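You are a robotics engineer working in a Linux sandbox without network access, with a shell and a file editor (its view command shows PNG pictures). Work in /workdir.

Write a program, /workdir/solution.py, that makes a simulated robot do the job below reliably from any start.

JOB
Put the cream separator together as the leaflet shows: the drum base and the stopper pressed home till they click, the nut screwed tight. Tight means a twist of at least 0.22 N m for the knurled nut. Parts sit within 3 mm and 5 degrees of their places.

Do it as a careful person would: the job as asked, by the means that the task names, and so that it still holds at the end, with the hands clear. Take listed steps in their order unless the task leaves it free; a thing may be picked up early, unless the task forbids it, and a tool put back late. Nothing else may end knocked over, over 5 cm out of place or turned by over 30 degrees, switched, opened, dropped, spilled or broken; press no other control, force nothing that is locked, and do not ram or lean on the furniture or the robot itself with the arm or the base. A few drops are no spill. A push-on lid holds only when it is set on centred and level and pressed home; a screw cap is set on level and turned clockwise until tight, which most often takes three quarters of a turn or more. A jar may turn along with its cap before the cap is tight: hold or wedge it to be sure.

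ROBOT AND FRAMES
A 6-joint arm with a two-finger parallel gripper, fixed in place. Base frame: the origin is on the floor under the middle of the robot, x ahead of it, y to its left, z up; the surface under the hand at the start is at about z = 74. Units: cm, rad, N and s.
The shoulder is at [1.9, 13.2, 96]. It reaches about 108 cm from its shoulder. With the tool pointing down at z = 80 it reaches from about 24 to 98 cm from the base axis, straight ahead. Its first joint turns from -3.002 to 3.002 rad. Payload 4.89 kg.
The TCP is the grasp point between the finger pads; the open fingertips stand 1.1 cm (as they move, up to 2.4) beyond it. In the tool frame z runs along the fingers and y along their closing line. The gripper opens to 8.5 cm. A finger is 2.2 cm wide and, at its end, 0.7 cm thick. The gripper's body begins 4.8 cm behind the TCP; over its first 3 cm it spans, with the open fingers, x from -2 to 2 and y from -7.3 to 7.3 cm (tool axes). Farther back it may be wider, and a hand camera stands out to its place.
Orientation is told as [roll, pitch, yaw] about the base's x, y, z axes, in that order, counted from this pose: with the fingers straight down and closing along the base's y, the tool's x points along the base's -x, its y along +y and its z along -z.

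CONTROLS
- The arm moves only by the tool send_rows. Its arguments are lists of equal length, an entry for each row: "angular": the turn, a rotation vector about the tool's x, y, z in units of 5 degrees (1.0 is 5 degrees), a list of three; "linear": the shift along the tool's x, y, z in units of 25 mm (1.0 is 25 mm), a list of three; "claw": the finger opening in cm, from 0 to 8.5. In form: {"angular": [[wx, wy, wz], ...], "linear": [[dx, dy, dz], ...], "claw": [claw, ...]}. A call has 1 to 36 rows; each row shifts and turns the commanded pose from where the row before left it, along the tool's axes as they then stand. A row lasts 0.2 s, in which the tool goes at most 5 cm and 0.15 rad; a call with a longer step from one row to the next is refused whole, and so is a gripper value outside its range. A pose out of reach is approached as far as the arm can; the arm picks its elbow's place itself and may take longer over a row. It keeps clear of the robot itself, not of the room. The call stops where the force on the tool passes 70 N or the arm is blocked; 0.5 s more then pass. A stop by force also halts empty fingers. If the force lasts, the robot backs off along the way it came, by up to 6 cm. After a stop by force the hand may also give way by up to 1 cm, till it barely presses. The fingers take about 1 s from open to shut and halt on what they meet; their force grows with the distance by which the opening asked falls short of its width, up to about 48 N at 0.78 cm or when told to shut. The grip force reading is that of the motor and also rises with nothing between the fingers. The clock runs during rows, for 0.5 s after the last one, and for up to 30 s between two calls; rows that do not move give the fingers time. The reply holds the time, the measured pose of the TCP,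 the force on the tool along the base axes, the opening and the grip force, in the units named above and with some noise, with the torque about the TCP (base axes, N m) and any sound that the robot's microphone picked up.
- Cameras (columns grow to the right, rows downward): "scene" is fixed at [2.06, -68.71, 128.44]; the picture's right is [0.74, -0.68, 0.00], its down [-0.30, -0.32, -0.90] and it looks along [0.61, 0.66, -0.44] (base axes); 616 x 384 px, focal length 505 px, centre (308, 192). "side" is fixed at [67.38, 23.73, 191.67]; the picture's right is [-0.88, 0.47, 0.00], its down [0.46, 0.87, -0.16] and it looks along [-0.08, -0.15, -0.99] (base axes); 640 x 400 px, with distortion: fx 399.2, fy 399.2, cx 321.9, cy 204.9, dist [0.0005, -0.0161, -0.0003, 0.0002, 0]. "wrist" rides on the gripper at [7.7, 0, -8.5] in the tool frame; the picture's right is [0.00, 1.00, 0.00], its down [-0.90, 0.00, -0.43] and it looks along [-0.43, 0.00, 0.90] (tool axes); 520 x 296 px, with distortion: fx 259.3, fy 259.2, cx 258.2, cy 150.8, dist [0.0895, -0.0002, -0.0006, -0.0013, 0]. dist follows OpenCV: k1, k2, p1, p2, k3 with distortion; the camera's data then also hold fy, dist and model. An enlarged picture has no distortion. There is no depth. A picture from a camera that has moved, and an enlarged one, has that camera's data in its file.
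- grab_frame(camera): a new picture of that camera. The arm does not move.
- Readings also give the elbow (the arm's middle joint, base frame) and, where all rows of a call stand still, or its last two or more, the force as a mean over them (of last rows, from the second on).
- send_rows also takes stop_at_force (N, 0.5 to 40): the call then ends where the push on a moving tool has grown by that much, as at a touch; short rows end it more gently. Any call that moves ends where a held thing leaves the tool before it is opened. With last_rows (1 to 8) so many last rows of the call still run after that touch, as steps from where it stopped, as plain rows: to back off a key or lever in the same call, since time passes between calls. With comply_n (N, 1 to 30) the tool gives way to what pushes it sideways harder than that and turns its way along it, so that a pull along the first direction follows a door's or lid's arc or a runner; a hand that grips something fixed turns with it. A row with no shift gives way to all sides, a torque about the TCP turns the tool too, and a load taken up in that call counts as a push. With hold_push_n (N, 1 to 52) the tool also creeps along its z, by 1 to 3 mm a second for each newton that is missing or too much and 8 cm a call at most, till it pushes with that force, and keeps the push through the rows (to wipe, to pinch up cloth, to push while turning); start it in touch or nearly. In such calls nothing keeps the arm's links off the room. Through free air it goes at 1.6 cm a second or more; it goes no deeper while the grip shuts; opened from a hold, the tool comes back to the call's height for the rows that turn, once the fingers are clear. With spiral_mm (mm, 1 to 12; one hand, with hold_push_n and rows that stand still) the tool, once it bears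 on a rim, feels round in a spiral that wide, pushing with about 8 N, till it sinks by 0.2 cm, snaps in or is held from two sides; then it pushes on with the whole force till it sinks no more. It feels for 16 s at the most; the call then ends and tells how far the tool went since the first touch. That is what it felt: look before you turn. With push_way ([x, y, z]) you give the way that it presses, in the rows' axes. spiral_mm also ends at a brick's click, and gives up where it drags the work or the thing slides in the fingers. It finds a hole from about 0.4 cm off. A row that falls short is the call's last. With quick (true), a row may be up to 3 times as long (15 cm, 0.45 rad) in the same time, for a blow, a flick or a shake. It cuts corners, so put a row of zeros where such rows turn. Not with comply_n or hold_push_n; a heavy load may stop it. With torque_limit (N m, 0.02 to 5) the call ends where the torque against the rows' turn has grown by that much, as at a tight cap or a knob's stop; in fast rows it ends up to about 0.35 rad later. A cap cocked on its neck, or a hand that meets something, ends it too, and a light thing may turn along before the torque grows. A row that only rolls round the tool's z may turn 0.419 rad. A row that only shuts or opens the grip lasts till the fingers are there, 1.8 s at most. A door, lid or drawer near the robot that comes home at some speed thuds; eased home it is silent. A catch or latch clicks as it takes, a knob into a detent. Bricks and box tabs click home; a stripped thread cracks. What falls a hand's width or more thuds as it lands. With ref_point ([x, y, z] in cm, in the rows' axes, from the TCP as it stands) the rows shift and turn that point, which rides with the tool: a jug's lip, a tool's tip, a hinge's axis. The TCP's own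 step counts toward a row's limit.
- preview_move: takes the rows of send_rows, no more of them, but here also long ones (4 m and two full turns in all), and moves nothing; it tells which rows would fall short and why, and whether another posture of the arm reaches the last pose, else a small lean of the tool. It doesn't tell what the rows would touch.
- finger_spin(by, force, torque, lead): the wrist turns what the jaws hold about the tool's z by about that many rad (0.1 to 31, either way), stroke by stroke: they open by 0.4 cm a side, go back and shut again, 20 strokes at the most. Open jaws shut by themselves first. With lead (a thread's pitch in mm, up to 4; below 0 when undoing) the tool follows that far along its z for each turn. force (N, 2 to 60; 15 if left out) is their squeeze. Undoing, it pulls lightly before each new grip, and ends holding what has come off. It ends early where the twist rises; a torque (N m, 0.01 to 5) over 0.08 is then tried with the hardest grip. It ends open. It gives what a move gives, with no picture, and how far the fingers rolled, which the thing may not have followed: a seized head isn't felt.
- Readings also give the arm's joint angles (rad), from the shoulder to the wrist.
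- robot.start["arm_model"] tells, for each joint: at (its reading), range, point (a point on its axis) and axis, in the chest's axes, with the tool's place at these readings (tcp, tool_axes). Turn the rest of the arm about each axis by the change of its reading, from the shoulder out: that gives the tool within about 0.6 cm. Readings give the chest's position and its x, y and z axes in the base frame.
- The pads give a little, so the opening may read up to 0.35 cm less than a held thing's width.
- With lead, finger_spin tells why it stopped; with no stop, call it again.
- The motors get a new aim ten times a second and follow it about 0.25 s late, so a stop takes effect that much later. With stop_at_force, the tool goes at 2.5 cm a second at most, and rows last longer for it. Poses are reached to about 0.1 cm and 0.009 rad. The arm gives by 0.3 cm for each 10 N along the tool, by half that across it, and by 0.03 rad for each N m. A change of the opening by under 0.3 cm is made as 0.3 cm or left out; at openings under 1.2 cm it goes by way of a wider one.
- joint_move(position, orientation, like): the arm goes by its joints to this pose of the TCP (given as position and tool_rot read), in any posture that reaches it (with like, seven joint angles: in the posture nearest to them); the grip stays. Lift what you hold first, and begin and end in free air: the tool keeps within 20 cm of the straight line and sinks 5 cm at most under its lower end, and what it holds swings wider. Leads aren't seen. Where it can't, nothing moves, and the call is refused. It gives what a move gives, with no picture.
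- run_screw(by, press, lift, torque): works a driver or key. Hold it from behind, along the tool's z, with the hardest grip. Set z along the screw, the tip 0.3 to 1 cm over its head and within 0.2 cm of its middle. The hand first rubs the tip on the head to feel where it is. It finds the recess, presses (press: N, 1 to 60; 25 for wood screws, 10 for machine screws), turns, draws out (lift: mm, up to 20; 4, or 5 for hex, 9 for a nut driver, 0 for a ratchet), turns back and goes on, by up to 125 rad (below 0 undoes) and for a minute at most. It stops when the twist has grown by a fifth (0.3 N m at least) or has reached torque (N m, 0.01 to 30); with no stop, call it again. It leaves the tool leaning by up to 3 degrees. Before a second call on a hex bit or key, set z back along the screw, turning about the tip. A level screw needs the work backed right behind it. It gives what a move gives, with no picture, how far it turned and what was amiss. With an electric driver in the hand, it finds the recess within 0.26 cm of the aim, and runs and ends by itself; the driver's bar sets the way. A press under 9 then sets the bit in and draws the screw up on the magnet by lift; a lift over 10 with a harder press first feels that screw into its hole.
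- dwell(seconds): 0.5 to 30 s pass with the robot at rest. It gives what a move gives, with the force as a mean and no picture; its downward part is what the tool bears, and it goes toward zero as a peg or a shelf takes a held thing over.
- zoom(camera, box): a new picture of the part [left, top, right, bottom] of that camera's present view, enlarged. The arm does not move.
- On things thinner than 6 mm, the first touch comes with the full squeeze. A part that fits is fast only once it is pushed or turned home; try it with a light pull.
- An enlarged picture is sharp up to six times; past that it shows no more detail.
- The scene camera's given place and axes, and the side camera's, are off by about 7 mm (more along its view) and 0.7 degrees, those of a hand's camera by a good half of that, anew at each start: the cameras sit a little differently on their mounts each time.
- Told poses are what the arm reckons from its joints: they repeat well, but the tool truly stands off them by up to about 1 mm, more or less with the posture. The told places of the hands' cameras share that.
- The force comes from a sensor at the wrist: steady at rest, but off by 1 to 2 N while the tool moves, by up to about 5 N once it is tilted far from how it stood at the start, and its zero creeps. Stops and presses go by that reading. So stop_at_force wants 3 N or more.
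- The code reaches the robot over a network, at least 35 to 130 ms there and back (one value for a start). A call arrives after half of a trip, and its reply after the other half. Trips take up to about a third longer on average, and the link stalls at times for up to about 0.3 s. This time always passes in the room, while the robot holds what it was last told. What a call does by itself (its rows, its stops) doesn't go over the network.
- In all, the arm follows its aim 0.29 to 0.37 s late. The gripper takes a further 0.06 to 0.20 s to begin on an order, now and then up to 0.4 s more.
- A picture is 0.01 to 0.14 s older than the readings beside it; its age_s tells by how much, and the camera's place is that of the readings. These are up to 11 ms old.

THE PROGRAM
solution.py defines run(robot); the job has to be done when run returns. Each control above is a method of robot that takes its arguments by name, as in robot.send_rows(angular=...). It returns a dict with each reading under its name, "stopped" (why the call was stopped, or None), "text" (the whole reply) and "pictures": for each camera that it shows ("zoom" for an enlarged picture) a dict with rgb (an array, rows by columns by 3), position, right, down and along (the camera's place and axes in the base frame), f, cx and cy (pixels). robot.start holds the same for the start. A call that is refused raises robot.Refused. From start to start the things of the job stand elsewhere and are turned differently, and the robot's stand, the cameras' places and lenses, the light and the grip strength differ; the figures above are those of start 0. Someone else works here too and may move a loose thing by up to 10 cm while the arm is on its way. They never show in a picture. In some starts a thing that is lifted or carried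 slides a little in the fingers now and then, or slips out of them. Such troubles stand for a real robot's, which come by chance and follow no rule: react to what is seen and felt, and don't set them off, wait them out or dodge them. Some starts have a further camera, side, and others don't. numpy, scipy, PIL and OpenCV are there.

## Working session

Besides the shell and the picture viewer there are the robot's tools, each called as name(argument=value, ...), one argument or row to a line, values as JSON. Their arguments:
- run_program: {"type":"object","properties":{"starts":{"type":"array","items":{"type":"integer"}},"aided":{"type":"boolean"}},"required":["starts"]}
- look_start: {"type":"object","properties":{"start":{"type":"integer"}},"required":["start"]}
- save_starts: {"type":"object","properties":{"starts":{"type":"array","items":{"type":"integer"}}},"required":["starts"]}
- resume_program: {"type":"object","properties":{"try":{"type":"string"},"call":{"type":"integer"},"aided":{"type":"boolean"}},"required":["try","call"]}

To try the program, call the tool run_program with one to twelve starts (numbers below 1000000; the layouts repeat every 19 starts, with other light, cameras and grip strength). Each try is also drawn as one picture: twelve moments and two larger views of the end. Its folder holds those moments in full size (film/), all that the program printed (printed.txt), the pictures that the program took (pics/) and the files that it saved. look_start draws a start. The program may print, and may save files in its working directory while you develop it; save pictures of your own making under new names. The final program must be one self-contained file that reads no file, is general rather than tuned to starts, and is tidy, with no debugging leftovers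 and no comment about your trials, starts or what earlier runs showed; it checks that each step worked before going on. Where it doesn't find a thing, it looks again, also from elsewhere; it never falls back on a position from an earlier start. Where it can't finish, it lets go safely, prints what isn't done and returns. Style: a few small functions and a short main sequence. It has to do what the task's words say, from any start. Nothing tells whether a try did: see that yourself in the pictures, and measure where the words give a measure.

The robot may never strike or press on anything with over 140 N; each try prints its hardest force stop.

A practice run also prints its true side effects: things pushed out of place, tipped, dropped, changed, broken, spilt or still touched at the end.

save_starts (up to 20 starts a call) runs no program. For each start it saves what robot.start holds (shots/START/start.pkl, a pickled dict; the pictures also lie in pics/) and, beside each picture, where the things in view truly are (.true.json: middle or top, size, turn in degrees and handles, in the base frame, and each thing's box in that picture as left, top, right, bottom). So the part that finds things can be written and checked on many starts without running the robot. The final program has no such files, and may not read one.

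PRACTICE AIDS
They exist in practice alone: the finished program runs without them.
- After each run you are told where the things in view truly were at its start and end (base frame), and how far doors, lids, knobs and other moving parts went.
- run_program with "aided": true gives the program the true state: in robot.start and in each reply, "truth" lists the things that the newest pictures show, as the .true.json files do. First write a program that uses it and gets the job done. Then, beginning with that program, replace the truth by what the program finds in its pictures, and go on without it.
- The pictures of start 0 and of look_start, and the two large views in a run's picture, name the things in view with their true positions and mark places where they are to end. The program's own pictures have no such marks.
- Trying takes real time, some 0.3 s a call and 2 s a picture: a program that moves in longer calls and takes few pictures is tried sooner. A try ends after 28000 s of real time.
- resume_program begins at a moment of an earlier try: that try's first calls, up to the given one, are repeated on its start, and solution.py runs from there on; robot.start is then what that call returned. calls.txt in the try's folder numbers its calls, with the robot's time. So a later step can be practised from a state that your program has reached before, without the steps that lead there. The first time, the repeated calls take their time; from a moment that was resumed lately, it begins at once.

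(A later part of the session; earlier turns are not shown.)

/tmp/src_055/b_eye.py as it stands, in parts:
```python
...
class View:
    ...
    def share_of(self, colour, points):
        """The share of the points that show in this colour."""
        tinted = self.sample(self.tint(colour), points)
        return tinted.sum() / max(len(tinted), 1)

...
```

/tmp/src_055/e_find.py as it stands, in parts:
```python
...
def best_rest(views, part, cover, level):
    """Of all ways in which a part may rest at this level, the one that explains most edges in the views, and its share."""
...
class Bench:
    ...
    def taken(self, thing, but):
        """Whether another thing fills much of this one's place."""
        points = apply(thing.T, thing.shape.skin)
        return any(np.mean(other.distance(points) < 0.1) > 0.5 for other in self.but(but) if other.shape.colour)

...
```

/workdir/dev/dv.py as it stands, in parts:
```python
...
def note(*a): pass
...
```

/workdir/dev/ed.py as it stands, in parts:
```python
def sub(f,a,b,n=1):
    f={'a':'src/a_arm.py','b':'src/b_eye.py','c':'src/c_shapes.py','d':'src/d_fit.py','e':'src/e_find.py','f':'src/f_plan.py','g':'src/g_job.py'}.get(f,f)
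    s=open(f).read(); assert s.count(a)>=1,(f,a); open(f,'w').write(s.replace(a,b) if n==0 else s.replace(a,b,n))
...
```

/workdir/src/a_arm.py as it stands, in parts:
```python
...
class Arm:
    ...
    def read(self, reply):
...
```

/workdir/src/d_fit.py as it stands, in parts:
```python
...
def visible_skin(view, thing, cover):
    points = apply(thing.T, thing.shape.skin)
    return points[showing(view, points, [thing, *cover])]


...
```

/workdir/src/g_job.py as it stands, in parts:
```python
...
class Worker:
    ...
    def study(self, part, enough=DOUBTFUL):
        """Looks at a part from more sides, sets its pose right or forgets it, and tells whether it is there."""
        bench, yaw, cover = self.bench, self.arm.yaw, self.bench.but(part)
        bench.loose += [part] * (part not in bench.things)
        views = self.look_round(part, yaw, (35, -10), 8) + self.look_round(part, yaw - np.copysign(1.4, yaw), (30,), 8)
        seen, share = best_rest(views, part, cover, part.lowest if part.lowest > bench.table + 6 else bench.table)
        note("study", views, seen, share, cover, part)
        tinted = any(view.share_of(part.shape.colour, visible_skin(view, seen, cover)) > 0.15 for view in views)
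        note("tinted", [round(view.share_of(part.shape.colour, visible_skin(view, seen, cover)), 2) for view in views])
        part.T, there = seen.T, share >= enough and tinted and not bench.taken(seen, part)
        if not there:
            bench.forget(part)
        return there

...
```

```bash
cd /workdir && cat > /tmp/e.py <<'EOF'
exec(open('dev/ed.py').read())
sub('g','''        seen, share = best_rest(views, part, cover, part.lowest if part.lowest > bench.table + 6 else bench.table)
''','''        on_table = part.lowest < bench.table + 6
        seen, share = best_rest(views, part, cover, bench.table if on_table else part.lowest)
''')
sub('g','''        tinted = any(view.share_of(part.shape.colour, visible_skin(view, seen, cover)) > 0.15 for view in views)
        note("tinted", [round(view.share_of(part.shape.colour, visible_skin(view, seen, cover)), 2) for view in views])
        part.T, there = seen.T, share >= enough and tinted and not bench.taken(seen, part)
''','''        tinted = any(view.share_of(part.shape.colour, visible_skin(view, seen, cover)) > 0.15 for view in views)
        part.T, there = seen.T, share >= enough and (tinted or not on_table) and not bench.taken(seen, part)
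''')
EOF
python3 /tmp/e.py && sed -n 146,166p src/g_job.py && cat dev/e17.py && ./build.sh dev/e17.py && cat src/d_fit.py src/f_plan.py
```

```text
        return [self.close_up(thing, 1.5) for slant in slants if self.go_to_see(target, distance, yaw, (slant, 12))]

    def study(self, part, enough=DOUBTFUL):
        """Looks at a part from more sides, sets its pose right or forgets it, and tells whether it is there."""
        bench, yaw, cover = self.bench, self.arm.yaw, self.bench.but(part)
        bench.loose += [part] * (part not in bench.things)
        views = self.look_round(part, yaw, (35, -10), 8) + self.look_round(part, yaw - np.copysign(1.4, yaw), (30,), 8)
        on_table = part.lowest < bench.table + 6
        seen, share = best_rest(views, part, cover, bench.table if on_table else part.lowest)
        note("study", views, seen, share, cover, part)
        tinted = any(view.share_of(part.shape.colour, visible_skin(view, seen, cover)) > 0.15 for view in views)
        part.T, there = seen.T, share >= enough and (tinted or not on_table) and not bench.taken(seen, part)
        if not there:
            bench.forget(part)
        return there

    def follow_up(self, guess):
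        """Studies a rough guess and, if something is there, again with the camera aimed right at it."""
        return self.study(guess, 0.42) and self.study(guess, LIKELY)

    def sight(self, part):

_S = {'corr': [[0.9999682367087055, -0.0052856507231163865, -0.005965523456955908, 0.3050338298495274], [0.0053149822073048905, 0.9999738125604547, 0.004911736703512974, 0.46365397977187983], [0.005939405510512343, -0.00494328734162028, 0.9999701432405069, 0.9633413352732799], [0.0, 0.0, 0.0, 1.0]], 'cast': [-0.05113059043884277, 0.0, 0.01969662666320801], 'H': [[1.0, 9.772653039658776e-16, -3.533944906064538e-11, 68.88144695207949], [-9.77267280974176e-16, 1.0, -5.594338199802525e-11, -0.014532502565236598], [3.533944906064533e-11, 5.59433819980253e-11, 1.0, 74.00223641046686], [0.0, 0.0, 0.0, 1.0]], 'edges': [[47.0, -69.0], [116.0, 69.0]], 'fx': [('leaflet', [[0.9971, -0.0755, 0.0, 97.5], [0.0755, 0.9971, 0.0, 19.2857], [0.0, 0.0, 1.0, 74.0], [0.0, 0.0, 0.0, 1.0]]), ('peg', [[1.0, 0.0, 0.0, 61.0565], [0.0, 1.0, 0.0, 17.755], [0.0, 0.0, 1.0, 74.0022], [0.0, 0.0, 0.0, 1.0]]), ('peg', [[1.0, 0.0, 0.0, 52.8347], [0.0, 1.0, 0.0, 26.549], [0.0, 0.0, 1.0, 74.0022], [0.0, 0.0, 0.0, 1.0]]), ('peg', [[1.0, 0.0, 0.0, 53.1114], [0.0, 1.0, 0.0, 35.0577], [0.0, 0.0, 1.0, 74.0022], [0.0, 0.0, 0.0, 1.0]]), ('peg', [[1.0, 0.0, 0.0, 61.9533], [0.0, 1.0, 0.0, 43.2388], [0.0, 0.0, 1.0, 74.0022], [0.0, 0.0, 0.0, 1.0]]), ('peg', [[1.0, 0.0, 0.0, 52.5423], [0.0, 1.0, 0.0, 18.0349], [0.0, 0.0, 1.0, 74.0022], [0.0, 0.0, 0.0, 1.0]]), ('peg', [[1.0, 0.0, 0.0, 61.3524], [0.0, 1.0, 0.0, 26.2633], [0.0, 0.0, 1.0, 74.0022], [0.0, 0.0, 0.0, 1.0]]), ('peg', [[1.0, 0.0, 0.0, 53.4573], [0.0, 1.0, 0.0, 43.5414], [0.0, 0.0, 1.0, 74.0022], [0.0, 0.0, 0.0, 1.0]]), ('peg', [[1.0, 0.0, 0.0, 61.6403], [0.0, 1.0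, 0.0, 34.7679], [0.0, 0.0, 1.0, 74.0022], [0.0, 0.0, 0.0, 1.0]]), ('peg board', [[0.0352, -0.9994, 0.0, 57.2478], [0.9994, 0.0352, 0.0, 30.6482], [0.0, 0.0, 1.0, 74.0022], [0.0, 0.0, 0.0, 1.0]]), ('rack', [[-0.2225, 0.9749, 0.0, 73.3628], [-0.9749, -0.2225, 0.0, 34.4558], [0.0, 0.0, 1.0, 74.0022], [0.0, 0.0, 0.0, 1.0]])]}

def _given(self):
    b = self.bench
    self.eye.correction, self.eye.cast, b.edges = np.array(_S['corr']), np.array(_S['cast']), np.array(_S['edges'])
    b.stack = [Thing('housing', np.array(_S['H']))]; b.table = b.stack[0].T[2, 3]
    b.fixtures = [Thing(n, np.array(T)) for n, T in _S['fx']]
    b.stack += [Thing(s.name, self.seat(s)) for s in STEPS[:-1]]
    del self.todo[:-1]
Worker.get_bearings = _given
Bench.missing = lambda self, name, steps: max([step.name for step in steps].count(name) - [thing.name for thing in self.loose].count(name), 0)

_work, _first = Worker.work_at, [True]
_DROPS = [(-1.2, 1.0, 3.0), (0.2, -1.6, 2.6)]
def _drop(self, off):
    arm = self.arm
    arm.move(raised(arm.aim, 3), step=1); arm.move(shifted(self.seat(STEPS[-1]), off) @ inverse(self.held.T), step=1)
    arm.grip(4); arm.rest(1.5); arm.move(raised(arm.aim, 3)); arm.grip(0); print('DROP')
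    raise Trouble('the part slipped out of the fingers')
def _slipped(self, step, on_top):
    if _first:
        _first.pop(); self.grip = GRIPS['stopper'][0]; self.arm.claw = 0.0; print(self.arm.reply['text'][:330])
        self.held = Thing('stopper', inverse(self.arm.T) @ raised(self.seat(step), 0.3))
        if self.arm.width < 1: raise Trouble('the part slipped out of the fingers')
        _drop(self, (1.0, 1.2, 2.6))
    _work(self, step, on_top)
Worker.work_at = _slipped
_push = Worker.push_in
def _push_or_drop(self, step, goal):
    if _DROPS: _drop(self, _DROPS.pop())
    _push(self, step, goal)
Worker.push_in = _push_or_drop
_run = run
def run(robot):
    robot.start["pictures"] = robot.grab_frame(camera="wrist")["pictures"]
    robot.start.setdefault("arm_model", {"point": [[6.0, 0.0, 0.0]]})
    _run(robot)


# ---------------------------------------------------------------- fitting a shape to pictures

SURE, LIKELY, DOUBTFUL = 0.72, 0.56, 0.48  # shares of a part's edges that the pictures bear out


class Thing:
    """Something with a shape at a pose."""

    def __init__(self, name, T, shape=None):
        self.name, self.shape, self.T = name, shape or SHAPES[name], T

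    def moved(self, T):
        return Thing(self.name, T, self.shape)

    @property
    def middle(self):
        return apply(self.T, self.shape.middle)

    @property
    def lying(self):
        return abs(self.T[2, 2]) < 0.8

    @property
    def lowest(self):
        return apply(self.T, self.shape.hull())[:, 2].min()

    @property
    def pipe(self):
        return Thing("pipe", self.T @ self.shape.annex[1], self.shape.annex[0])

    def distance(self, points):
        return self.shape.distance(apply(inverse(self.T), points))

    def hides(self, points, eye):
        back = inverse(self.T)
        return self.shape.hides(apply(back, points), apply(back, eye))


def showing(view, points, cover):
    shown = view.inside(view.project(points)) & ~view.behind_fingers(points)
    for other in cover:
        shown[shown] = ~other.hides(points[shown], view.T[:3, 3])
    return shown


def visible_edges(view, thing, cover):
    """Points and tangents of the edges that show in the view. `cover` lists the things that may hide them."""
    points, tangents = thing.shape.edges(apply(inverse(thing.T), view.T[:3, 3]))
    points, tangents = apply(thing.T, points), tangents @ thing.T[:3, :3].T
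    shown = showing(view, points, cover)
    return points[shown], tangents[shown]


def visible_skin(view, thing, cover):
    points = apply(thing.T, thing.shape.skin)
    return points[showing(view, points, [thing, *cover])]


def search(views, thing, spans, step, cover=(), by_colour=False):
    """The best match on a grid of poses round the thing's, and its score. `spans` gives the half ranges along and
    about the base's axes."""
    middle = thing.middle
    edges = [(view, *visible_edges(view, thing, cover)) for view in views]
    edges = [(view, points - middle, tangents) for view, points, tangents in edges if len(points) > 15]
    if not edges:
        return thing, 0.0
    spread = np.concatenate([points for _, points, _ in edges])
    every = len(spread) // 150 + 1
    steps = [step] * 3 + [step / np.percentile(np.linalg.norm(np.cross(spread, axis), axis=1), 80) for axis in np.eye(3)]
    axes = [np.linspace(-span, span, 2 * int(np.ceil(span / s)) + 1) for span, s in zip(spans, steps)]
    shifts, turns = (np.stack(np.meshgrid(*part), -1).reshape(-1, 3) for part in (axes[:3], axes[3:]))
    turns = [nudge(np.r_[middle, turn]) for turn in turns]
    scores = np.array([np.hstack([view.edge_scores(apply(T, points[::every]), tangents[::every] @ T[:3, :3].T, shifts, step)
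                                  for view, points, tangents in edges]).mean(1) for T in turns])
    if by_colour:
        view, skin = views[0], visible_skin(views[0], thing, cover) - middle
        tinted = view.tint(thing.shape.colour)
        scores *= [0.4 + 0.6 * tinted[view.pixels(apply(T, skin), shifts)].sum(1) / max(len(skin), 1) for T in turns]
    turn, shift = np.unravel_index(scores.argmax(), scores.shape)
    return thing.moved(shifted(turns[turn], shifts[shift]) @ shifted(thing.T, -middle)), scores.max()


def edge_pulls(view, thing, cover, centre, reach):
    """For each edge point in the view, how it moves in the picture as the thing shifts and turns about the centre, and
    how far off the picture's edge lies. None if too little shows."""
    points, tangents = visible_edges(view, thing, cover)
    if len(points) <= 15:
        return None
    uv, normals = view.trace(points, tangents)
    pull = np.stack([((view.project(points + 0.01 * axis) - uv) * normals).sum(1) / 0.01 for axis in np.eye(3)], 1)
    scale = view.pixels_per_cm(thing.middle)
    offsets = view.edge_offsets(uv, normals, max(2, round(reach * scale)))
    return np.c_[pull, np.cross(points - centre, pull)], offsets, np.full(len(points), scale)


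def fit(views, thing, freedom, cover=(), reaches=(0.14, 0.08, 0.05)):
    """Draws the thing's edges onto the pictures' edges. `freedom` tells how far its pose may be off along and about the
    base's axes. Returns the thing at its new pose and the share of its edges that was found."""
    frame, total, share = pose(thing.middle), np.zeros(6), 0.0
    prior = np.diag(1 / np.maximum(freedom, 1e-6) ** 2)
    for reach in reaches:
        pulls = list(filter(None, (edge_pulls(view, thing, cover, frame[:3, 3], reach) for view in views)))
        if not pulls:
            return thing, 0.0
        slopes, offsets, scales = map(np.concatenate, zip(*pulls))
        found, step = np.isfinite(offsets), np.zeros(6)
        slopes, offsets, slack = slopes[found], offsets[found], np.maximum(0.7, 0.4 * reaches[-1] * scales[found])
        for width in (3, 2, 1, 1, 0.7, 0.7):
            weights = 0.2 / slack ** 2 / (1 + ((offsets - slopes @ step) / (width * slack)) ** 2) ** 2
            step = np.linalg.solve(slopes.T * weights @ slopes + prior, slopes.T * weights @ offsets - prior @ total)
        thing, total = thing.moved(frame @ nudge(step) @ inverse(frame) @ thing.T), total + step
        share = np.sum(np.abs(offsets - slopes @ step) < 1.75 * slack) / len(found)
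    return thing, share


def match(views, guess, cover, aside, rise=0.0, tilt=0.0, step=0.15):
    """Searches so far round the guess and fits. A spout's bearing is judged by its pipe alone, and the spout doesn't
    count as found if the pipe is missing where it should show."""
    piped = bool(guess.shape.annex) and sum(len(visible_edges(view, guess.pipe, [guess, *cover])[0]) for view in views) > 40
    turn = 0.1 * (piped or guess.lying)
    seen = search(views, guess, (aside, aside, rise, tilt, tilt, turn * (tilt == 0)), step, cover)[0]
    seen, share = fit(views, seen, (0.3, 0.3, 0.3, 0.1, 0.1, turn) if rise else (0.3, 0.3, 0.05, 0, 0, turn), cover)
    if piped:
        turned = (seen.moved(seen.T @ pose(yaw=yaw)) for yaw in np.radians(np.linspace(-5, 5, 21)))
        seen = max(turned, key=lambda spout: search(views, spout.pipe, np.zeros(6), 0.12, cover)[1])
        share = min(share, 2 * fit(views, seen.pipe, (0.1, 0.1, 0.1, 0, 0, 0), [seen, *cover], (0.15,))[1])
    return seen, share


def calibrate(eye, views, thing):
    """Corrects the camera's mounting so that all views agree on where an upright thing stands; returns the thing."""
    for spans in ((1.2, 1.2, 0.9, 0, 0, 0), (0.2, 0.2, 0.2, 0, 0, 0), (0,) * 6):
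        prior = np.c_[np.diag([0.02 / 0.5] * 3 + [0.02 / 0.008] * 3), np.zeros((6, 3))]
        rows, wanted = [prior], [-prior[:, :6] @ twist(eye.correction)]
        for view in views:
            seen, share = fit([view], search([view], thing, spans, 0.12)[0], (1, 1, 1, 0, 0, 0))
            if share > 0.5:
                mark, expected = (apply(inverse(view.T) @ T, (0, 0, 8.6)) for T in (seen.T, thing.T))
                trust = np.eye(3) - 0.75 * np.outer(unit(mark), unit(mark))
                rows.append(trust @ np.c_[np.eye(3), np.cross(np.eye(3), mark).T, -view.T[:3, :3].T])
                wanted.append(trust @ (expected - mark))
        if len(rows) < 5:
            raise Trouble(f"the {thing.name} is not to be made out from close by")
        step = np.linalg.lstsq(np.concatenate(rows), np.concatenate(wanted), rcond=None)[0]
        note("calibrate", len(rows) - 1, step, np.abs(np.concatenate(rows) @ step - np.concatenate(wanted))[6:].max())
        eye.correction, thing = eye.correction @ nudge(step[:6]), thing.moved(shifted(thing.T, step[6:]))
    return thing


# ---------------------------------------------------------------- planning grasps and routes

Grip = namedtuple("Grip", "offset height low width opening tilts by_pipe inside play",
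                  defaults=[(0, 12, -12, 24, -24, 36, -36), False, False, 1.1])
Grip.__doc__ = """How a part, or its pipe, is held: the jaws' distance from its axis, the heights of the contact and of
the fingertips over its foot, its width there, the opening to come with, and the tool's possible tilts about the closing
line in degrees. A grip from inside spreads the fingers' corners in the part's hole. To let go, they open by `play`."""
ASLANT = [sign * tilt for tilt in (45, 55, 65, 80, 115, 120, 125, 135) for sign in (1, -1)]
ENDWISE = [sign * tilt for tilt in (20, 26, 33, 40, 60, 90) for sign in (1, -1)]
GRIPS = {  # by these a part is set on; the first is preferred
    "drum base": [Grip(0, 6.9, 5.9, 1.8, 4.5)],
    "sealing ring": [Grip(3.14, 0.17, -0.15, 0.45, 1.7, (42,))],
    "cone disc": [Grip(0, 0.03, -0.4, 5.6, 6.9, (0,)), Grip(0, 1.38, 1.38, 0.62, 0, (42,), inside=True)],
    "top disc": [Grip(0, 0.03, -0.4, 5.6, 6.9, (0,)), Grip(0, 2.4, 1.95, 2.8, 4.2)],
    "hood": [Grip(0, 2.1, 1.2, 6.8, 8.3), Grip(0, 5.5, 5.05, 3.6, 5.5)],
    "nut": [Grip(0, 0.7, 0.25, 3.36, 5.3, (0,))],
    "skim milk spout": [Grip(4.75, 4.4, 3.9, 1.2, 2.5, play=0.6)],
    "cream spout": [Grip(4.75, 2.8, 1.9, 1.2, 2.5)],
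    "float chamber": [Grip(5.21, 3.1, 2.3, 0.4, 1.8)],
    "float": [Grip(0, 1.1, 0.75, 4.8, 6.2)],
    "milk bowl": [Grip(7.77, 6, 5, 0.4, 2)],
    "stopper": [Grip(0, 7, None, 2.38, 3.7, (45, -45, 56, -56, 67, -67, 34, -34, 88, -88, 115, -115))],
}
SPARE_GRIPS = {  # by these a part is only righted or moved
    "drum base": [Grip(0, height, None, 1.8, 3.5, ASLANT) for height in (3.8, 5.5)],
    "cone disc": [Grip(0, 0.1, None, 5.6, 7.2, ASLANT)],
    "top disc": [Grip(0, 0.1, None, 5.6, 7.2, ASLANT)],
    "hood": [Grip(0, 1.9, None, 6.8, 8.4, ASLANT)],
    "nut": [Grip(0, 0.9, None, 3.36, 5, ASLANT)],
    "skim milk spout": [Grip(0, 3.5, None, 1.8, 3.5, ENDWISE, True), Grip(5.25, 0.8, None, 0.35, 2, ASLANT)],
    "cream spout": [Grip(0, 2.4, None, 1.8, 3.5, ENDWISE, True), Grip(5.25, 0.8, None, 0.35, 2, ASLANT)],
    "float chamber": [Grip(5.21, 2.8, None, 0.4, 2, ASLANT)],
    "float": [Grip(0, 1, None, 4.8, 6.4, ASLANT)],
    "stopper": [Grip(0, height, None, 1.2, 2.4, (85, -85, 65, -65)) for height in (5, 3.5, 2)],
}
HOVER, TALLEST, REGRASP = 6.0, 8.0, 7.0
Plan = namedtuple("Plan", "cost grip grasp goal")


def pinch(grip, tilt):
    """The tool's pose for a grip at the origin that closes along y. A tilted finger bears with its lower corner."""
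    if grip.low is None:
        return drawn_back(tool_pose((0, 0, grip.height), 0, tilt), tip_reach(grip.width) - 1)
    rise, slope, sign = grip.height - grip.low, max(abs(tilt), 1e-6), np.copysign(1, tilt)
    corner = min(rise / np.sin(slope), 2.2) / np.cos(slope) / 2 - rise * np.tan(slope)
    return tool_pose((sign * corner, 0, grip.low), 0, tilt) @ pose((sign * 1.1, 0, -tip_reach(grip.width)))


def grasps(part, grip, floor):
    """The tool's possible poses in the part's frame that keep the fingertips above the floor, each with a cost."""
    corners = [(x, y * (grip.opening / 2 + 0.7), tip_reach(grip.width)) for x in (-1.1, 1.1) for y in (-1, 1)]
    frame = part.shape.annex[1] if grip.by_pipe else np.eye(4)
    for tilt, side, azimuth in itertools.product(grip.tilts, {-grip.offset, grip.offset}, range(0, 360, 15)):
        grasp = frame @ pose(yaw=np.radians(azimuth)) @ shifted(pinch(grip, np.radians(tilt)), (0, side, 0))
        T = part.T @ grasp
        too_deep = max(floor + 0.05 - apply(T, corners)[:, 2].min(), 0) / max(-T[2, 2], 0.01)
        if T[2, 2] < -0.4 and too_deep < (0.9 if tilt else 0.2):
            if grip in GRIPS[part.name]:
                awkward = 2 * GRIPS[part.name].index(grip)
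                awkward += 0.05 * abs(abs(tilt) - grip.tilts[0]) + 2 * (tilt * grip.tilts[0] < 0)
            else:
                awkward = 1 + T[2, 2]
            yield drawn_back(grasp, too_deep), awkward + 3 * abs(T[2, 1]) + too_deep * (1 if grip.low is None else 10)


def hand_balls(width):
    """Balls (x, y, z, radius) in the tool frame that cover the hand and its camera."""
    tip, half = tip_reach(width), width / 2
    jaw = [(x, half + 0.35, tip - 0.35, 0.35) for x in (-0.8, 0, 0.8)]
    jaw += [(x, half + 0.7, tip - back, 0.65) for x in (-0.5, 0.5) for back in (1.3, 2.2, 3.1)]
    jaw += [(x, half + 1.6, -2.4, 1.3) for x in (-0.7, 0.7)] + [(x, min(half + 3, 5.7), -4.4, 1.7) for x in (-0.4, 0.4)]
    jaw += [(0, y, z, 2.3) for y in (0, 2.5, 4.2 + 0.3 * half) for z in (-6.9, -8.8)] + [(0, 0.6, -10, 2.5)]
    body = [(0, 0, z, 4.2) for z in (-12, -15, -18, -21, -24)] + [(8, 0, -10, 2.6), (5, 0, -11, 2), (-4.2, 0, -10, 2.5)]
    return np.array(jaw + [(x, -y, z, r) for x, y, z, r in jaw] + body)


def gaps(centres, radii, things):
    """For each row of balls, its least distance from the things."""
    gap = np.full(centres.shape[:-1], 9.0)
    for thing in things:
        near = np.linalg.norm(centres - thing.middle, axis=-1) < thing.shape.bound + 12
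        if near.any():
            gap[near] = np.minimum(gap[near], thing.distance(centres[near]))
    return (gap - radii).min(-1)


def room(arm, bench, poses, balls, but=None):
    """For each tool pose, the clearance of the balls and of the arm from the things and from the walls that may stand
    behind and beside the table (-9 out of reach), and the height of the lowest ball over the table."""
    stands = [arm.posture(T) for T in poses]
    links = [np.r_[np.linspace(*stand.chain[:2], 6), stand.chain[2:]] for stand in stands]
    centres = np.concatenate([[apply(T, balls[:, :3]) for T in poses], links], axis=1)
    radii = np.r_[balls[:, 3], np.full(len(links[0]), 6.0)]
    inside = np.minimum((bench.edges[1] - centres[..., :2]).min(-1), centres[..., 1] - bench.edges[0, 1])
    gap = np.minimum(gaps(centres, radii, bench.but(but)), (inside + 1.5 - radii).min(1))
    return np.where([stand.ok for stand in stands], gap, -9), (centres[..., 2] - radii).min(1) - bench.table


def crowding(gap, least, ample):
    """The cost of a clearance."""
    return np.inf if gap < least else 3 * max(1 - gap / ample, 0) ** 2


def free_grasps(arm, bench, part, grips, shunned):
    """The grasps that have room where the part lies, as plans without a goal, the cheapest first."""
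    plans, propped = [], part.lying and part.lowest > bench.table + 0.5
    for grip in grips:
        balls = hand_balls(grip.opening)
        for grasp, cost in grasps(part, grip, part.lowest + 0.15 if propped else bench.table):
            T = part.T @ grasp
            poses = [T, drawn_back(T, 2), drawn_back(T, HOVER), raised(T, 4), raised(T, TALLEST + 2)]
            gap, lowest = room(arm, bench, poses, balls, part)
            closing_in = np.array([apply(drawn_back(T, back), balls[:, :3]) for back in (0, 1, 2)])
            if part.shape.annex and not grip.by_pipe:
                gap = np.r_[gap, gaps(closing_in, balls[:, 3], [part.pipe])]
            cost += crowding(gap.min(), 0.05, 2) + 0.15 * abs(arm.angles(T)[0] - arm.yaw)
            if lowest.min() > -0.1 and gaps(closing_in, balls[:, 3], [part]).min() > -0.2 and cost < np.inf:
                tried = sum(np.abs(twist(inverse(T) @ old)).max() < 0.7 for old in shunned)
                plans.append(Plan(cost + 2 * tried, grip, grasp, None))
    return sorted(plans, key=lambda plan: plan.cost)


def way_down(part, grasp, balls):
    """How a part in this grasp can be left on the table: right way up, else tipped so little that it falls that way,
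    else toppled. Returns a cost, the pose in which it is let go and the pose in which it will rest."""
    shape, spin = part.shape, pose(yaw=-np.arctan2(grasp[1, 2], grasp[0, 2]))
    home, hull, balance = LYING.get(part.name, 0), shape.hull(), int(np.degrees(np.arctan2(shape.radius, shape.height / 2)))
    ways = [(0, home, home)] + [(0.5 + 7 * (tip / balance) ** 3, tip, home) for tip in range(15, balance - 3, 3)]
    for cost, tip, rest in ways + [(7 + tip / 90, tip, tip) for tip in TOPPLED.get(part.name, ())]:
        T = tipped(shape, tip) @ spin
        T = raised(T, max(-apply(T, hull)[:, 2].min(), 0))
        if (T @ grasp)[2, 2] < -0.3 and (apply(T @ grasp, balls[:, :3])[:, 2] - balls[:, 3]).min() > -0.45:
            return cost, T, tipped(shape, rest) @ spin
    return np.inf, None, None


def plan_grasp(arm, bench, part, goals, shunned=()):
    """The cheapest grasp that has room both where the part lies and at one of its goals. Failing that, a costly
    one without a goal, by which the part can be righted or moved to a better place. None if it can't be taken at all.
    `shunned` holds the grasps tried so far; the more there are, the less one more move is expected to help."""
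    detour = REGRASP + 0.5 * len(shunned)
    plans, best = free_grasps(arm, bench, part, GRIPS[part.name], shunned), Plan(np.inf, None, None, None)
    for plan in plans:
        for goal in goals if plan.cost < best.cost else ():
            if plan.grip.inside:
                goal = raised(goal, bench.top() + 0.1 - plan.grip.low - goal[2, 3])
            T = goal @ plan.grasp
            above = raised(T, max(bench.top() + 2 - goal[2, 3], 2))
            gap = room(arm, bench, [T, above, drawn_back(T, HOVER)], hand_balls(plan.grip.width + plan.grip.play), part)[0]
            cost = plan.cost + crowding(gap.min(), -0.3, 1) + 2 * max(abs(arm.posture(T).spin) - 2.2, 0)
            cost += 0.15 * abs(arm.angles(T)[0] - arm.angles(part.T @ plan.grasp)[0])
            if cost < best.cost:
                best = plan._replace(cost=cost, goal=goal)
    if best.cost > detour:
        for plan in plans + free_grasps(arm, bench, part, SPARE_GRIPS.get(part.name, ()), shunned):
            cost = detour + plan.cost
            cost += way_down(part, plan.grasp, hand_balls(plan.grip.opening))[0] if cost < best.cost else 0
            if cost < best.cost:
                best = plan._replace(cost=cost)
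    return best if best.cost < np.inf else None


def plan_put_down(arm, bench, held, balls, goals_of):
    """The pose in which to let the held part go on a free spot of the table, so that it is easy to take again."""
    grasp, spots, choices = inverse(held.T), bench.spots(4, 15), []
    _, tip, rest = way_down(held, grasp, hand_balls(arm.width + 1.1))
    spots = spots[gaps(spots[:, None] + UP, 0, bench.things) > min(held.shape.bound + 3, 8)]
    for yaw in np.radians(range(0, 360, 45)) if tip is not None else ():
        gap, lowest = room(arm, bench, [pose(spot, yaw) @ tip @ grasp for spot in spots], balls)
        gap = np.where(lowest > -0.9, gap, -9).clip(None, 5)
        best = np.argmax(gap - 0.02 * np.linalg.norm(spots - bench.stack[0].T[:3, 3], axis=1))
        if gap[best] > 0:
            part = held.moved(pose(spots[best], yaw) @ rest)
            plan = plan_grasp(arm, bench, part, goals_of(part))
            choices.append((crowding(gap[best], 0, 5) + (plan.cost if plan else 30), pose(spots[best], yaw) @ tip))
    if not choices:
        raise Trouble(f"there is no way to set the {held.name} down")
    return min(choices, key=lambda choice: choice[0])[1]


def plan_route(arm, bench, goal, balls):
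    """Waypoints that take the hand up, across over everything on the table, and down to the goal. A hand that can't
    get across at its tilt is set upright on the way."""
    def cost(first, second, upright):
        ends = [shifted(arm.aim, first), shifted(goal, second)]
        waypoints = [ends[0], *(tool_pose(T[:3, 3], arm.angles(T)[0]) for T in ends * upright), ends[1]]
        legs = [arm.way(A, B, 2.5) for A, B in zip([arm.aim] + waypoints, waypoints + [goal])]
        gap, lowest = room(arm, bench, [arm.aim] + sum(legs, []), balls)
        across = slice(len(legs[0]), -len(legs[-1]))
        low = max(TALLEST + 1.5 - lowest[across].min(), 0)
        tight = crowding(gap.min(), min(gap[0], gap[-1], 0.5) - 0.3, 1) + 10 * crowding(gap[across].min(), 0, 3)
        return tight + 3 * low + 0.1 * (np.linalg.norm(first) + np.linalg.norm(second)), waypoints

    best = (np.inf, None)
    rises = sorted(itertools.product((0, 2, 5, 9, 14, 20, 27), repeat=2), key=sum)
    detours = np.random.default_rng(0).uniform((-20, -20, 0), (15, 20, 25), (150, 2, 3))
    for upright in (False, True):
        for first, second in [np.outer(pair, UP) for pair in rises] + list(detours):
            if 0.1 * (np.linalg.norm(first) + np.linalg.norm(second)) < best[0]:
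                best = min(best, cost(first, second, upright), key=lambda route: route[0])
        if best[1]:
            return best[1]
    raise Trouble("there is no free way for the hand")
```

resume_program(
  try="055_start132",
  call=402,
)

```text
start 132: the program ran to its end; ended at 2188 s after 496 calls; force stops 0; side effects: none; picture: runs/059_start132/film.png
truly, at the start (base frame, cm): sealing ring middle [73.5, 34.4, 75.9], turned -103.0 degrees; cone disc middle [53.6, 43.5, 77.1], turned -92.0 degrees; cone disc middle [53.3, 35.0, 77.1], turned -92.0 degrees; cone disc middle [53.0, 26.5, 77.1], turned -92.0 degrees; cone disc middle [52.7, 18.0, 77.1], turned -92.0 degrees; cone disc middle [62.1, 43.2, 77.1], turned -92.0 degrees; cone disc middle [61.8, 34.7, 77.1], turned -92.0 degrees; cone disc middle [61.5, 26.2, 77.1], turned -92.0 degrees; top disc middle [61.2, 17.7, 77.5], turned -92.0 degrees; drum hood middle [57.8, 6.8, 77.0], turned -98.0 degrees; skim milk spout middle [59.8, -15.1, 76.9], turned -81.0 degrees; cream spout middle [56.7, -34.4, 76.1], turned 14.0 degrees; float chamber middle [74.4, -15.6, 75.9], turned -80.0 degrees; yellow float middle [91.8, -13.6, 74.8], turned -41.0 degrees; milk bowl middle [78.6, -36.5, 77.5], turned -115.0 degrees; drum base middle [81.2, 8.8, 77.9], turned -39.0 degrees
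truly, at the end (base frame, cm): skim milk spout middle [68.0, 2.9, 84.7], turned 109.0 degrees; cream spout middle [68.2, -2.1, 88.9], turned -110.0 degrees; float chamber middle [68.9, -0.1, 92.1], turned -79.0 degrees; milk bowl middle [68.8, -0.1, 96.7], turned -114.0 degrees; bowl stopper middle [67.6, 2.9, 95.3], turned -67.0 degrees
t: 1007.6
position: [67.63, -0.9, 102.24]
tool_rot: [-0.003, 0.97, -2.532]
force: [-1.2, -0.4, 1.9]
mean force
DROP
Going over it again, as the part slipped out of the fingers.
DROP
Going over it again, as the part slipped out of the fingers.
Going over it again, as the stopper doesn't sit right in the fingers.
DROP
Going over it again, as the part slipped out of the fingers.
Going over it again, as the stopper is not to be seen.
Going over it again, as there is no room to take the stopper.
Going over it again, as there is no room to take the stopper.
Going over it again, as there is no room to take the stopper.
Stopped, as there is no room to take the stopper. Not put on: stopper.
```

```bash
cd /workdir && cat runs/059_start132/notes.txt | cut -c1-220 | tail -60; ls runs/059_start132 runs/059_start132/film; cat src/e_find.py
```

```text
#26 study stopper 0.58 d [-0.02, 0.03, 0.06] rot [1.0, 2.3, 0.1]
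#27 sight stopper 0.57 d [0.04, -0.01, -0.0] rot [-0.0, 0.0, 0.1]
#30 study stopper 0.72 d [0.05, -0.02, -0.07] rot [0.6, -0.3, 0.2]
#31 hold stopper 0.52 d [0.16, 0.25, -0.14] rot [-0.1, -0.1, -0.5]
   trouble [t1289 F[0.7, -0.4, -0.2] w1.12  ]
Going over it again, as the stopper doesn't sit right in the fingers.
#34 study stopper 0.63 d [0.09, -0.04, -0.16] rot [-3.9, -2.4, 0.6]
#35 sight stopper 0.88 d [0.07, -0.0, -0.02] rot [0.0, -0.0, -0.1]
#36 hold stopper 0.88 d [-0.07, 0.14, 0.04] rot [0.2, -0.2, 1.6]
#37 hold stopper 0.88 d [0.05, -0.07, 0.01] rot [-0.2, -0.7, -0.0]
DROP
   trouble [t1368 F[0.3, 2.5, 0.1] w0.00  ]
Going over it again, as the part slipped out of the fingers.
#39 inspect stopper 0.18 d [0.18, 0.17, 0.31] rot [-3.3, 0.4, -0.0]
#41 inspect stopper 0.24 d [0.21, -0.51, -0.22] rot [-16.0, -8.7, 0.5]
#43 study stopper 0.29 d [0.74, 1.35, 8.46] rot [-67.7, 137.5, 59.3]
#43 study stopper 0.00 d [0.0, 0.0, 0.0] rot [0.0, 0.0, 0.0]
#45 study stopper 0.12 d [-0.09, 0.04, 0.5] rot [6.8, 7.4, -0.0]
#45 study stopper 0.00 d [0.0, 0.0, 0.0] rot [0.0, 0.0, 0.0]
#48 study stopper 0.25 d [-2.07, -2.28, 5.34] rot [-44.7, 131.0, -18.3]
#51 study stopper 0.09 d [-0.05, -0.12, 0.63] rot [-1.6, -7.8, 0.0]
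#54 study stopper 0.35 d [2.44, 4.65, 0.43] rot [92.7, 19.7, -122.6]
#56 study stopper 0.16 d [-1.21, 1.05, 0.75] rot [6.6, 8.4, -0.0]
#59 study stopper 0.33 d [2.12, 7.23, -0.85] rot [26.1, 56.6, -108.4]
#59 study stopper 0.00 d [0.0, 0.0, 0.0] rot [0.0, 0.0, 0.0]
#62 study stopper 0.36 d [-5.19, 1.25, 1.58] rot [-23.2, 93.1, 14.7]
#64 study stopper 0.18 d [2.47, 6.26, 2.06] rot [35.6, 42.5, -135.2]
#64 study stopper 0.00 d [0.0, 0.0, 0.0] rot [0.0, 0.0, 0.0]
#64 study stopper 0.00 d [0.0, 0.0, 0.0] rot [0.0, 0.0, 0.0]
#67 study stopper 0.14 d [-5.47, 2.15, 1.17] rot [22.6, 91.8, -12.6]
   trouble [t1774 F[1.5, 0.7, 0.0] w1.48  ]
Going over it again, as the stopper is not to be seen.
#69 inspect stopper 0.19 d [0.32, -0.76, 0.69] rot [-15.2, -11.1, -1.1]
#71 inspect stopper 0.22 d [-0.3, 0.07, 0.79] rot [-1.8, 4.0, 0.0]
#73 study stopper 0.13 d [0.08, -0.01, 0.58] rot [-8.8, 5.1, -0.0]
#73 study stopper 0.00 d [0.0, 0.0, 0.0] rot [0.0, 0.0, 0.0]
#75 study stopper 0.09 d [0.12, 0.07, 0.76] rot [4.6, 6.7, -0.0]
#75 study stopper 0.00 d [0.0, 0.0, 0.0] rot [0.0, 0.0, 0.0]
#78 study stopper 0.23 d [-1.95, -4.09, 3.82] rot [46.4, 125.3, 22.6]
#81 study stopper 0.08 d [-5.19, -5.41, 2.99] rot [-34.6, 37.1, 5.0]
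#84 study stopper 0.39 d [-3.25, 2.02, 1.85] rot [10.4, 112.9, 42.8]
#86 study stopper 0.17 d [-1.14, 1.04, 0.7] rot [5.5, 8.2, 0.0]
#86 study stopper 0.00 d [0.0, 0.0, 0.0] rot [0.0, 0.0, 0.0]
#89 study stopper 0.31 d [2.15, 7.11, -0.86] rot [29.3, 73.0, -109.9]
#92 study stopper 0.55 d [2.6, 4.56, 0.59] rot [-86.8, -63.8, 117.0]
#95 study stopper 0.63 d [-0.01, -0.01, -0.04] rot [-5.5, -2.5, 0.5]
   trouble [t2097 F[0.5, 0.7, 0.1] w1.48  ]
Going over it again, as there is no room to take the stopper.
#97 inspect stopper 0.25 d [-3.15, 2.66, 0.41] rot [17.1, 20.6, -0.4]
#99 inspect stopper 0.33 d [-1.76, 2.33, 0.28] rot [6.9, -5.3, -0.5]
   trouble [t2129 F[0.4, 0.9, -0.2] w1.48  ]
Going over it again, as there is no room to take the stopper.
#101 inspect stopper 0.20 d [0.22, -0.33, 0.79] rot [-11.6, -16.1, -0.6]
#103 inspect stopper 0.23 d [-0.12, -0.23, -0.07] rot [-16.6, -9.6, 0.1]
   trouble [t2158 F[0.5, 0.8, -0.2] w1.48  ]
Going over it again, as there is no room to take the stopper.
#105 inspect stopper 0.23 d [0.28, -0.42, 0.4] rot [-12.0, -14.1, 0.7]
#107 inspect stopper 0.25 d [0.07, -0.36, 0.01] rot [-18.1, -11.1, 0.1]
   trouble [t2186 F[0.9, 1.0, 0.4] w1.48  ]
Stopped, as there is no room to take the stopper. Not put on: stopper.
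runs/059_start132:
bench.pkl
calls.txt
d001.jpg
d002.jpg
d003.jpg
d004.jpg
d005.jpg
d006.jpg
d007.jpg
d008.jpg
d009.jpg
d010.jpg
d011.jpg
d012.jpg
d013.jpg
d014.jpg
d015.jpg
d016.jpg
d017.jpg
d018.jpg
d019.jpg
d020.jpg
d021.jpg
d022.jpg
d023.jpg
d024.jpg
d025.jpg
d026.jpg
d027.jpg
d028.jpg
d029.jpg
d030.jpg
d031.jpg
d032.jpg
d033.jpg
d034.jpg
d035.jpg
d036.jpg
d037.jpg
d038.jpg
d039.jpg
d040.jpg
d041.jpg
d042.jpg
d043.jpg
d044.jpg
d045.jpg
d046.jpg
d047.jpg
d048.jpg
d049.jpg
d050.jpg
d051.jpg
d052.jpg
d053.jpg
d054.jpg
d055.jpg
d056.jpg
d057.jpg
d058.jpg
d059.jpg
d060.jpg
d061.jpg
d062.jpg
d063.jpg
d064.jpg
d065.jpg
d066.jpg
d067.jpg
d068.jpg
d069.jpg
d070.jpg
d071.jpg
d072.jpg
d073.jpg
d074.jpg
d075.jpg
d076.jpg
d077.jpg
d078.jpg
d079.jpg
d080.jpg
d081.jpg
d082.jpg
d083.jpg
d084.jpg
d085.jpg
d086.jpg
d087.jpg
d088.jpg
d089.jpg
d090.jpg
d091.jpg
d092.jpg
d093.jpg
d094.jpg
d095.jpg
d096.jpg
d097.jpg
d098.jpg
d099.jpg
d100.jpg
d101.jpg
d102.jpg
d103.jpg
d104.jpg
d105.jpg
d106.jpg
d107.jpg
film
film.png
fits.pkl
notes.txt
pics
printed.txt
solution.py

runs/059_start132/film:
00_1003s.png
01_1057s.png
02_1181s.png
03_1244s.png
04_1315s.png
05_1460s.png
06_1541s.png
07_1709s.png
08_1804s.png
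09_1904s.png
10_2118s.png
11_2188s.png


# ---------------------------------------------------------------- finding things on the table

def tipped(shape, degrees):
    """The pose of a part that lies on the table tipped by this angle, with its middle over the origin."""
    T = pose(pitch=np.radians(degrees)) @ pose(-shape.middle)
    return raised(T, -apply(T, np.insert(shape.section, 1, 0, axis=1))[:, 2].min())


TILE, SEEN = 6.0, 0.45
PERCHES = {"cone disc": 2.14, "top disc": 2.14, "sealing ring": 1.68}
LYING = {"stopper": 84.6}
TOPPLED = {"drum base": (115.4,), "cone disc": (180,), "top disc": (118.2, 180), "hood": (116.4, 90, 180), "nut": (90,),
           "skim milk spout": (180, 90), "cream spout": (180, 90), "float chamber": (180, 90), "float": (90,),
           "milk bowl": (180,)}


def rests(name, dropped):
    """The poses in which a part is laid out, on a peg, on rails or on the table, and those a fall may leave it in."""
    perched = [pose(PERCHES[name] * UP)] if name in PERCHES else []
    return perched + [tipped(SHAPES[name], angle) for angle in (LYING.get(name, 0), *TOPPLED.get(name, ()) * dropped)]


def best_view(views, thing, cover):
    """The view that shows the thing most centrally, as a list of one or none."""
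    def off_centre(view):
        size = np.array(view.rgb.shape[1::-1])
        room = size / 2 - min(thing.shape.bound, 8) * view.pixels_per_cm(thing.middle) * 0.6
        return np.max(np.abs(view.project(thing.middle) - size / 2) / np.maximum(room, 1))
    skin = apply(thing.T, thing.shape.skin[::len(thing.shape.skin) // 100 + 1])
    clear = (view for view in sorted(views, key=off_centre)
             if off_centre(view) < 1.25 and showing(view, skin, cover).mean() > 0.65)
    return list(itertools.islice(clear, 1))


def coloured_area(view, thing, colour):
    """How many square cm of a colour show round the thing."""
    scale, reach = view.pixels_per_cm(thing.middle), thing.shape.bound + TILE / 2
    low, high = (np.int_(view.project(thing.middle) + side * reach * scale).clip(0) for side in (-1, 1))
    return view.tint(colour)[low[1]:high[1], low[0]:high[0]].sum() / scale ** 2


def overlaps(thing, others):
    return any(np.linalg.norm((thing.middle - other.middle)[:2]) < 0.7 * (thing.shape.radius + other.shape.radius)
               for other in others if other.shape.colour)


def aim_pipe(views, spout, cover):
    """Turns a spout so that its pipe lies where the pictures show it. Other parts stay as they are."""
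    def score(guess):
        pipe, hiding = guess.pipe, [*cover, spout.moved(guess.T @ pose(yaw=np.pi))]
        end = apply(pipe.T, [(0, 0, pipe.shape.height - 1)])
        return max((search([view], pipe, np.zeros(6), 0.5, hiding, by_colour=True)[1]
                    for view in views if showing(view, end, hiding)[0]), default=0)
    if not spout.shape.annex:
        return spout
    return max((spout.moved(spout.T @ pose(yaw=yaw)) for yaw in np.radians(range(0, 360, 4))), key=score)


def sighting(views, thing, cover):
    """Looks for the thing within half a tile of its pose; returns a rating and the thing."""
    lying, handed = thing.lying, bool(thing.shape.annex)
    seen = best_view(views, thing, [other for other in cover if not other.shape.colour])
    if not seen or coloured_area(seen[0], thing, thing.shape.colour) < 3 or coloured_area(seen[0], thing, "wood") < 25:
        return 0, thing
    thing, score = search(seen, thing, (TILE / 2, TILE / 2, 0, 0, 0, np.pi * lying), 0.3, cover, by_colour=True)
    seen = score > 0.25 and not overlaps(thing, cover) and best_view(views, thing, cover)
    if not seen:
        return 0, thing
    thing = aim_pipe(views, thing, cover)
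    thing, score = search(seen, thing, (0.6, 0.6, 0, 0, 0, 0.1 * (lying or handed)), 0.2, cover, by_colour=True)
    fitted, share = fit(seen, thing, (0.5, 0.5, 0.3, 0, 0, 0.1 * (lying or handed)), cover, (0.3, 0.2, 0.1))
    on_wood = seen[0].share_round("wood", apply(fitted.T, thing.shape.hull()), 1.5)
    in_colour = seen[0].share_of(thing.shape.colour, visible_skin(seen[0], fitted, cover))
    ray = fitted.middle - seen[0].T[:3, 3]
    enough = 0.2 if thing.shape.colour == "pale" else 0.45
    rating = (score + share) / 2 * min(on_wood / 0.55, 1) * min(in_colour / enough, 1)
    return rating, thing.moved(shifted(fitted.T, ray * (thing.middle - fitted.middle)[2] / ray[2]))


def find(views, name, count, tiles, known, dropped=False):
    """Up to `count` parts of this name that aren't among the known things."""
    found = []
    for batch in [rests(name, True)] if dropped else [[rest] for rest in rests(name, False)]:
        rated = [sighting(views, Thing(name, pose(tile) @ rest), known + found)
                 for tile in tiles for rest in batch if len(found) < count]
        for rating, thing in sorted(rated, key=lambda pair: -pair[0]):
            if rating > SEEN and len(found) < count and not overlaps(thing, found):
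                found.append(thing)
    return found


def match_askew(views, guess, cover, aside, rise, tilt):
    """Like `match`, for a part that may be far off the guess and propped up on something by as much as `rise`."""
    step, halfway = np.clip(guess.shape.bound / 12, 0.25, 0.5), guess.moved(raised(guess.T, rise / 2))
    seen = search(views, halfway, (aside, aside, rise / 2, tilt, tilt, 0), step, cover, by_colour=True)[0]
    seen = match(views, seen, cover, step, step, 0.12)[0]
    return match(views, aim_pipe(views, seen, cover), cover, 0.15, 0.15)


def best_rest(views, part, cover, level):
    """Of all ways in which a part may rest at this level, the one that explains most edges in the views, and its share."""
    def evidence(pair):
        return (pair[1] - 0.4) * sum(len(visible_edges(view, pair[0], cover)[0]) for view in views)
    guesses = [part.moved(pose((*part.middle[:2], level)) @ rest) for rest in rests(part.name, True)]
    placed = [search(views, guess, (2.5, 2.5, 0, 0, 0, np.pi * guess.lying), 0.25, cover)[0] for guess in guesses]
    fits = [match(views, guess, cover, 0.6, 0.6, 0.15) for guess in [part, *(aim_pipe(views, p, cover) for p in placed)]]
    if max(fits, key=evidence)[1] < SURE:
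        centred = (guess.moved(shifted(guess.T, (part.middle - guess.middle) * [1, 1, 0])) for guess in placed)
        fits += [match_askew(views, guess, cover, 2 + 0.4 * part.shape.bound, 5, 0.7) for guess in centred]
    return max(fits, key=evidence)


def find_leaflet(views, table):
    guesses = [Thing("leaflet", pose((x, y, table))) for x in (75, 90, 105) for y in range(-45, 46, 15)]
    leaflet = max((search(views, guess, (7.5, 7.5, 0, 0, 0, 0.5), 1.2) for guess in guesses), key=lambda pair: pair[1])[0]
    leaflet, score = search(views, leaflet, (2, 2, 0, 0, 0, 0.1), 0.5)
    return [leaflet] if score > 0.6 else []


class Bench:
    """What is known of the table: the fixtures, the loose parts and the separator as far as it is built."""

    EASIEST_FIRST = ["milk bowl", "float chamber", "skim milk spout", "cream spout", "hood", "drum base", "float", "nut",
                     "top disc", "cone disc", "sealing ring", "stopper"]
    GRID = np.stack(np.meshgrid(np.arange(15.0, 136), np.arange(-100.0, 101), indexing="ij"), -1)

    def __init__(self, table):
        self.table, self.fixtures, self.loose, self.stack = table, [], [], []
        self.edges = np.array([[25.0, -50.0], [100.0, 50.0]])

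    def spots(self, spacing, margin):
        """Points all over the table, row by row."""
        low, high = self.edges[0] + margin, self.edges[1] - margin
        xs, ys = map(np.linspace, low, high, np.int_(np.ceil((high - low).clip(0) / spacing)) + 1)
        return np.array([(x, y, self.table) for row, x in enumerate(xs) for y in ys[::(-1) ** row]])

    def chart(self, views, colour, cover=(), height=0):
        """For each point of a grid over the table, the share of the views in which it shows in this colour."""
        points = np.insert(self.GRID.reshape(-1, 2), 2, self.table + height, axis=1)
        seen, tinted = np.zeros((2, len(points)))
        for view in views:
            shown = showing(view, points, cover)
            seen += shown
            tinted[shown] += view.sample(view.tint(colour), points[shown])
        return (tinted / np.maximum(seen, 1)).reshape(self.GRID.shape[:2])

    def measure_table(self, views):
        """Sets the table's edges to where its wood is seen to end."""
        top = ndimage.binary_opening(self.chart(views, "wood") > 0.4, np.ones((4, 4)))
        for k, axis in enumerate((self.GRID[:, 0, 0], self.GRID[0, :, 1])):
            lengths = top.sum(1 - k)
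            stretches = np.cumsum(lengths < 0.17 * lengths.max())
            lengths[stretches != np.bincount(stretches, lengths).argmax()] = 0
            if lengths.any():
                self.edges[:, k] = axis[lengths > 0.4 * lengths.max()][[0, -1]]

    def strays(self, views, name):
        """Rough guesses for a part that lies askew: where most of its colour shows that no known thing accounts for."""
        shape, guesses = SHAPES[name], []
        alike = ("pale", "white") if shape.colour in ("pale", "white") else (shape.colour,)
        cover = [thing for thing in self.things if thing.shape.colour in alike or thing.name == "leaflet"]
        on_table = np.all((self.GRID > self.edges[0] + 2) & (self.GRID < self.edges[1] - 2), axis=-1)
        density = ndimage.gaussian_filter(self.chart(views, shape.colour, cover, 3) * on_table, 0.7 * shape.bound)
        while density.max() > 0.06 and len(guesses) < 3:
            spot = self.GRID.reshape(-1, 2)[density.argmax()]
            guesses.append(Thing(name, pose((*spot, self.table))))
            density[np.linalg.norm(self.GRID - spot, axis=-1) < 2 * shape.bound] = 0
        return guesses

    @property
    def things(self):
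        return self.fixtures + self.loose + self.stack

    def but(self, thing):
        return [other for other in self.things if other is not thing]

    def top(self):
        return max(thing.T[2, 3] + thing.shape.height for thing in self.stack)

    def forget(self, thing):
        self.loose, self.stack = ([other for other in group if other is not thing] for group in (self.loose, self.stack))

    def forget_gone(self, views):
        """Forgets the loose parts that the views show to be gone."""
        for thing in self.loose:
            cover = self.but(thing)
            for view in best_view(views, thing, cover):
                rating, seen = sighting(views, thing, cover)
                bare = view.share_of("wood", visible_skin(view, thing, cover)) > 0.3
                if apart(seen.T, thing.T) > 1 if rating > SEEN else bare:
                    self.forget(thing)

    def taken(self, thing, but):
        """Whether another thing fills much of this one's place."""
        points = apply(thing.T, thing.shape.skin)
        return any(np.mean(other.distance(points) < 0.1) > 0.5 for other in self.but(but) if other.shape.colour)

    def missing(self, name, steps):
        return [step.name for step in steps].count(name) - [thing.name for thing in self.loose].count(name)

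    def take_stock(self, views, steps):
        for name in self.EASIEST_FIRST:
            self.loose += find(views, name, self.missing(name, steps), self.spots(TILE, 2), self.things)
        self.note_supports(views, self.loose)

    def note_supports(self, views, parts):
        """Notes the rack or the pegs that these parts rest on, if they do."""
        def fixture(name, at, spans):
            guess = Thing(name, pose((*at[:2], self.table)))
            self.fixtures = [other for other in self.fixtures if other.name != name]
            self.fixtures.append(search(views, guess, spans, 0.2, self.loose)[0])
        parts = [part for part in parts if part.T[2, 3] > self.table + 1.4 and lean(part.T) < 0.1]
        pegs = [part.T[:3, 3] for part in parts if "disc" in part.name]
        self.fixtures += [Thing("peg", pose((*at[:2], self.table))) for at in pegs]
        if len(pegs) > 5:
            fixture("peg board", (np.min(pegs, 0) + np.max(pegs, 0)) / 2, (1, 1, 0, 0, 0, np.pi / 2))
        for part in parts:
            if part.name == "sealing ring":
                fixture("rack", part.middle, (0.6, 0.6, 0, 0, 0, np.pi))
```

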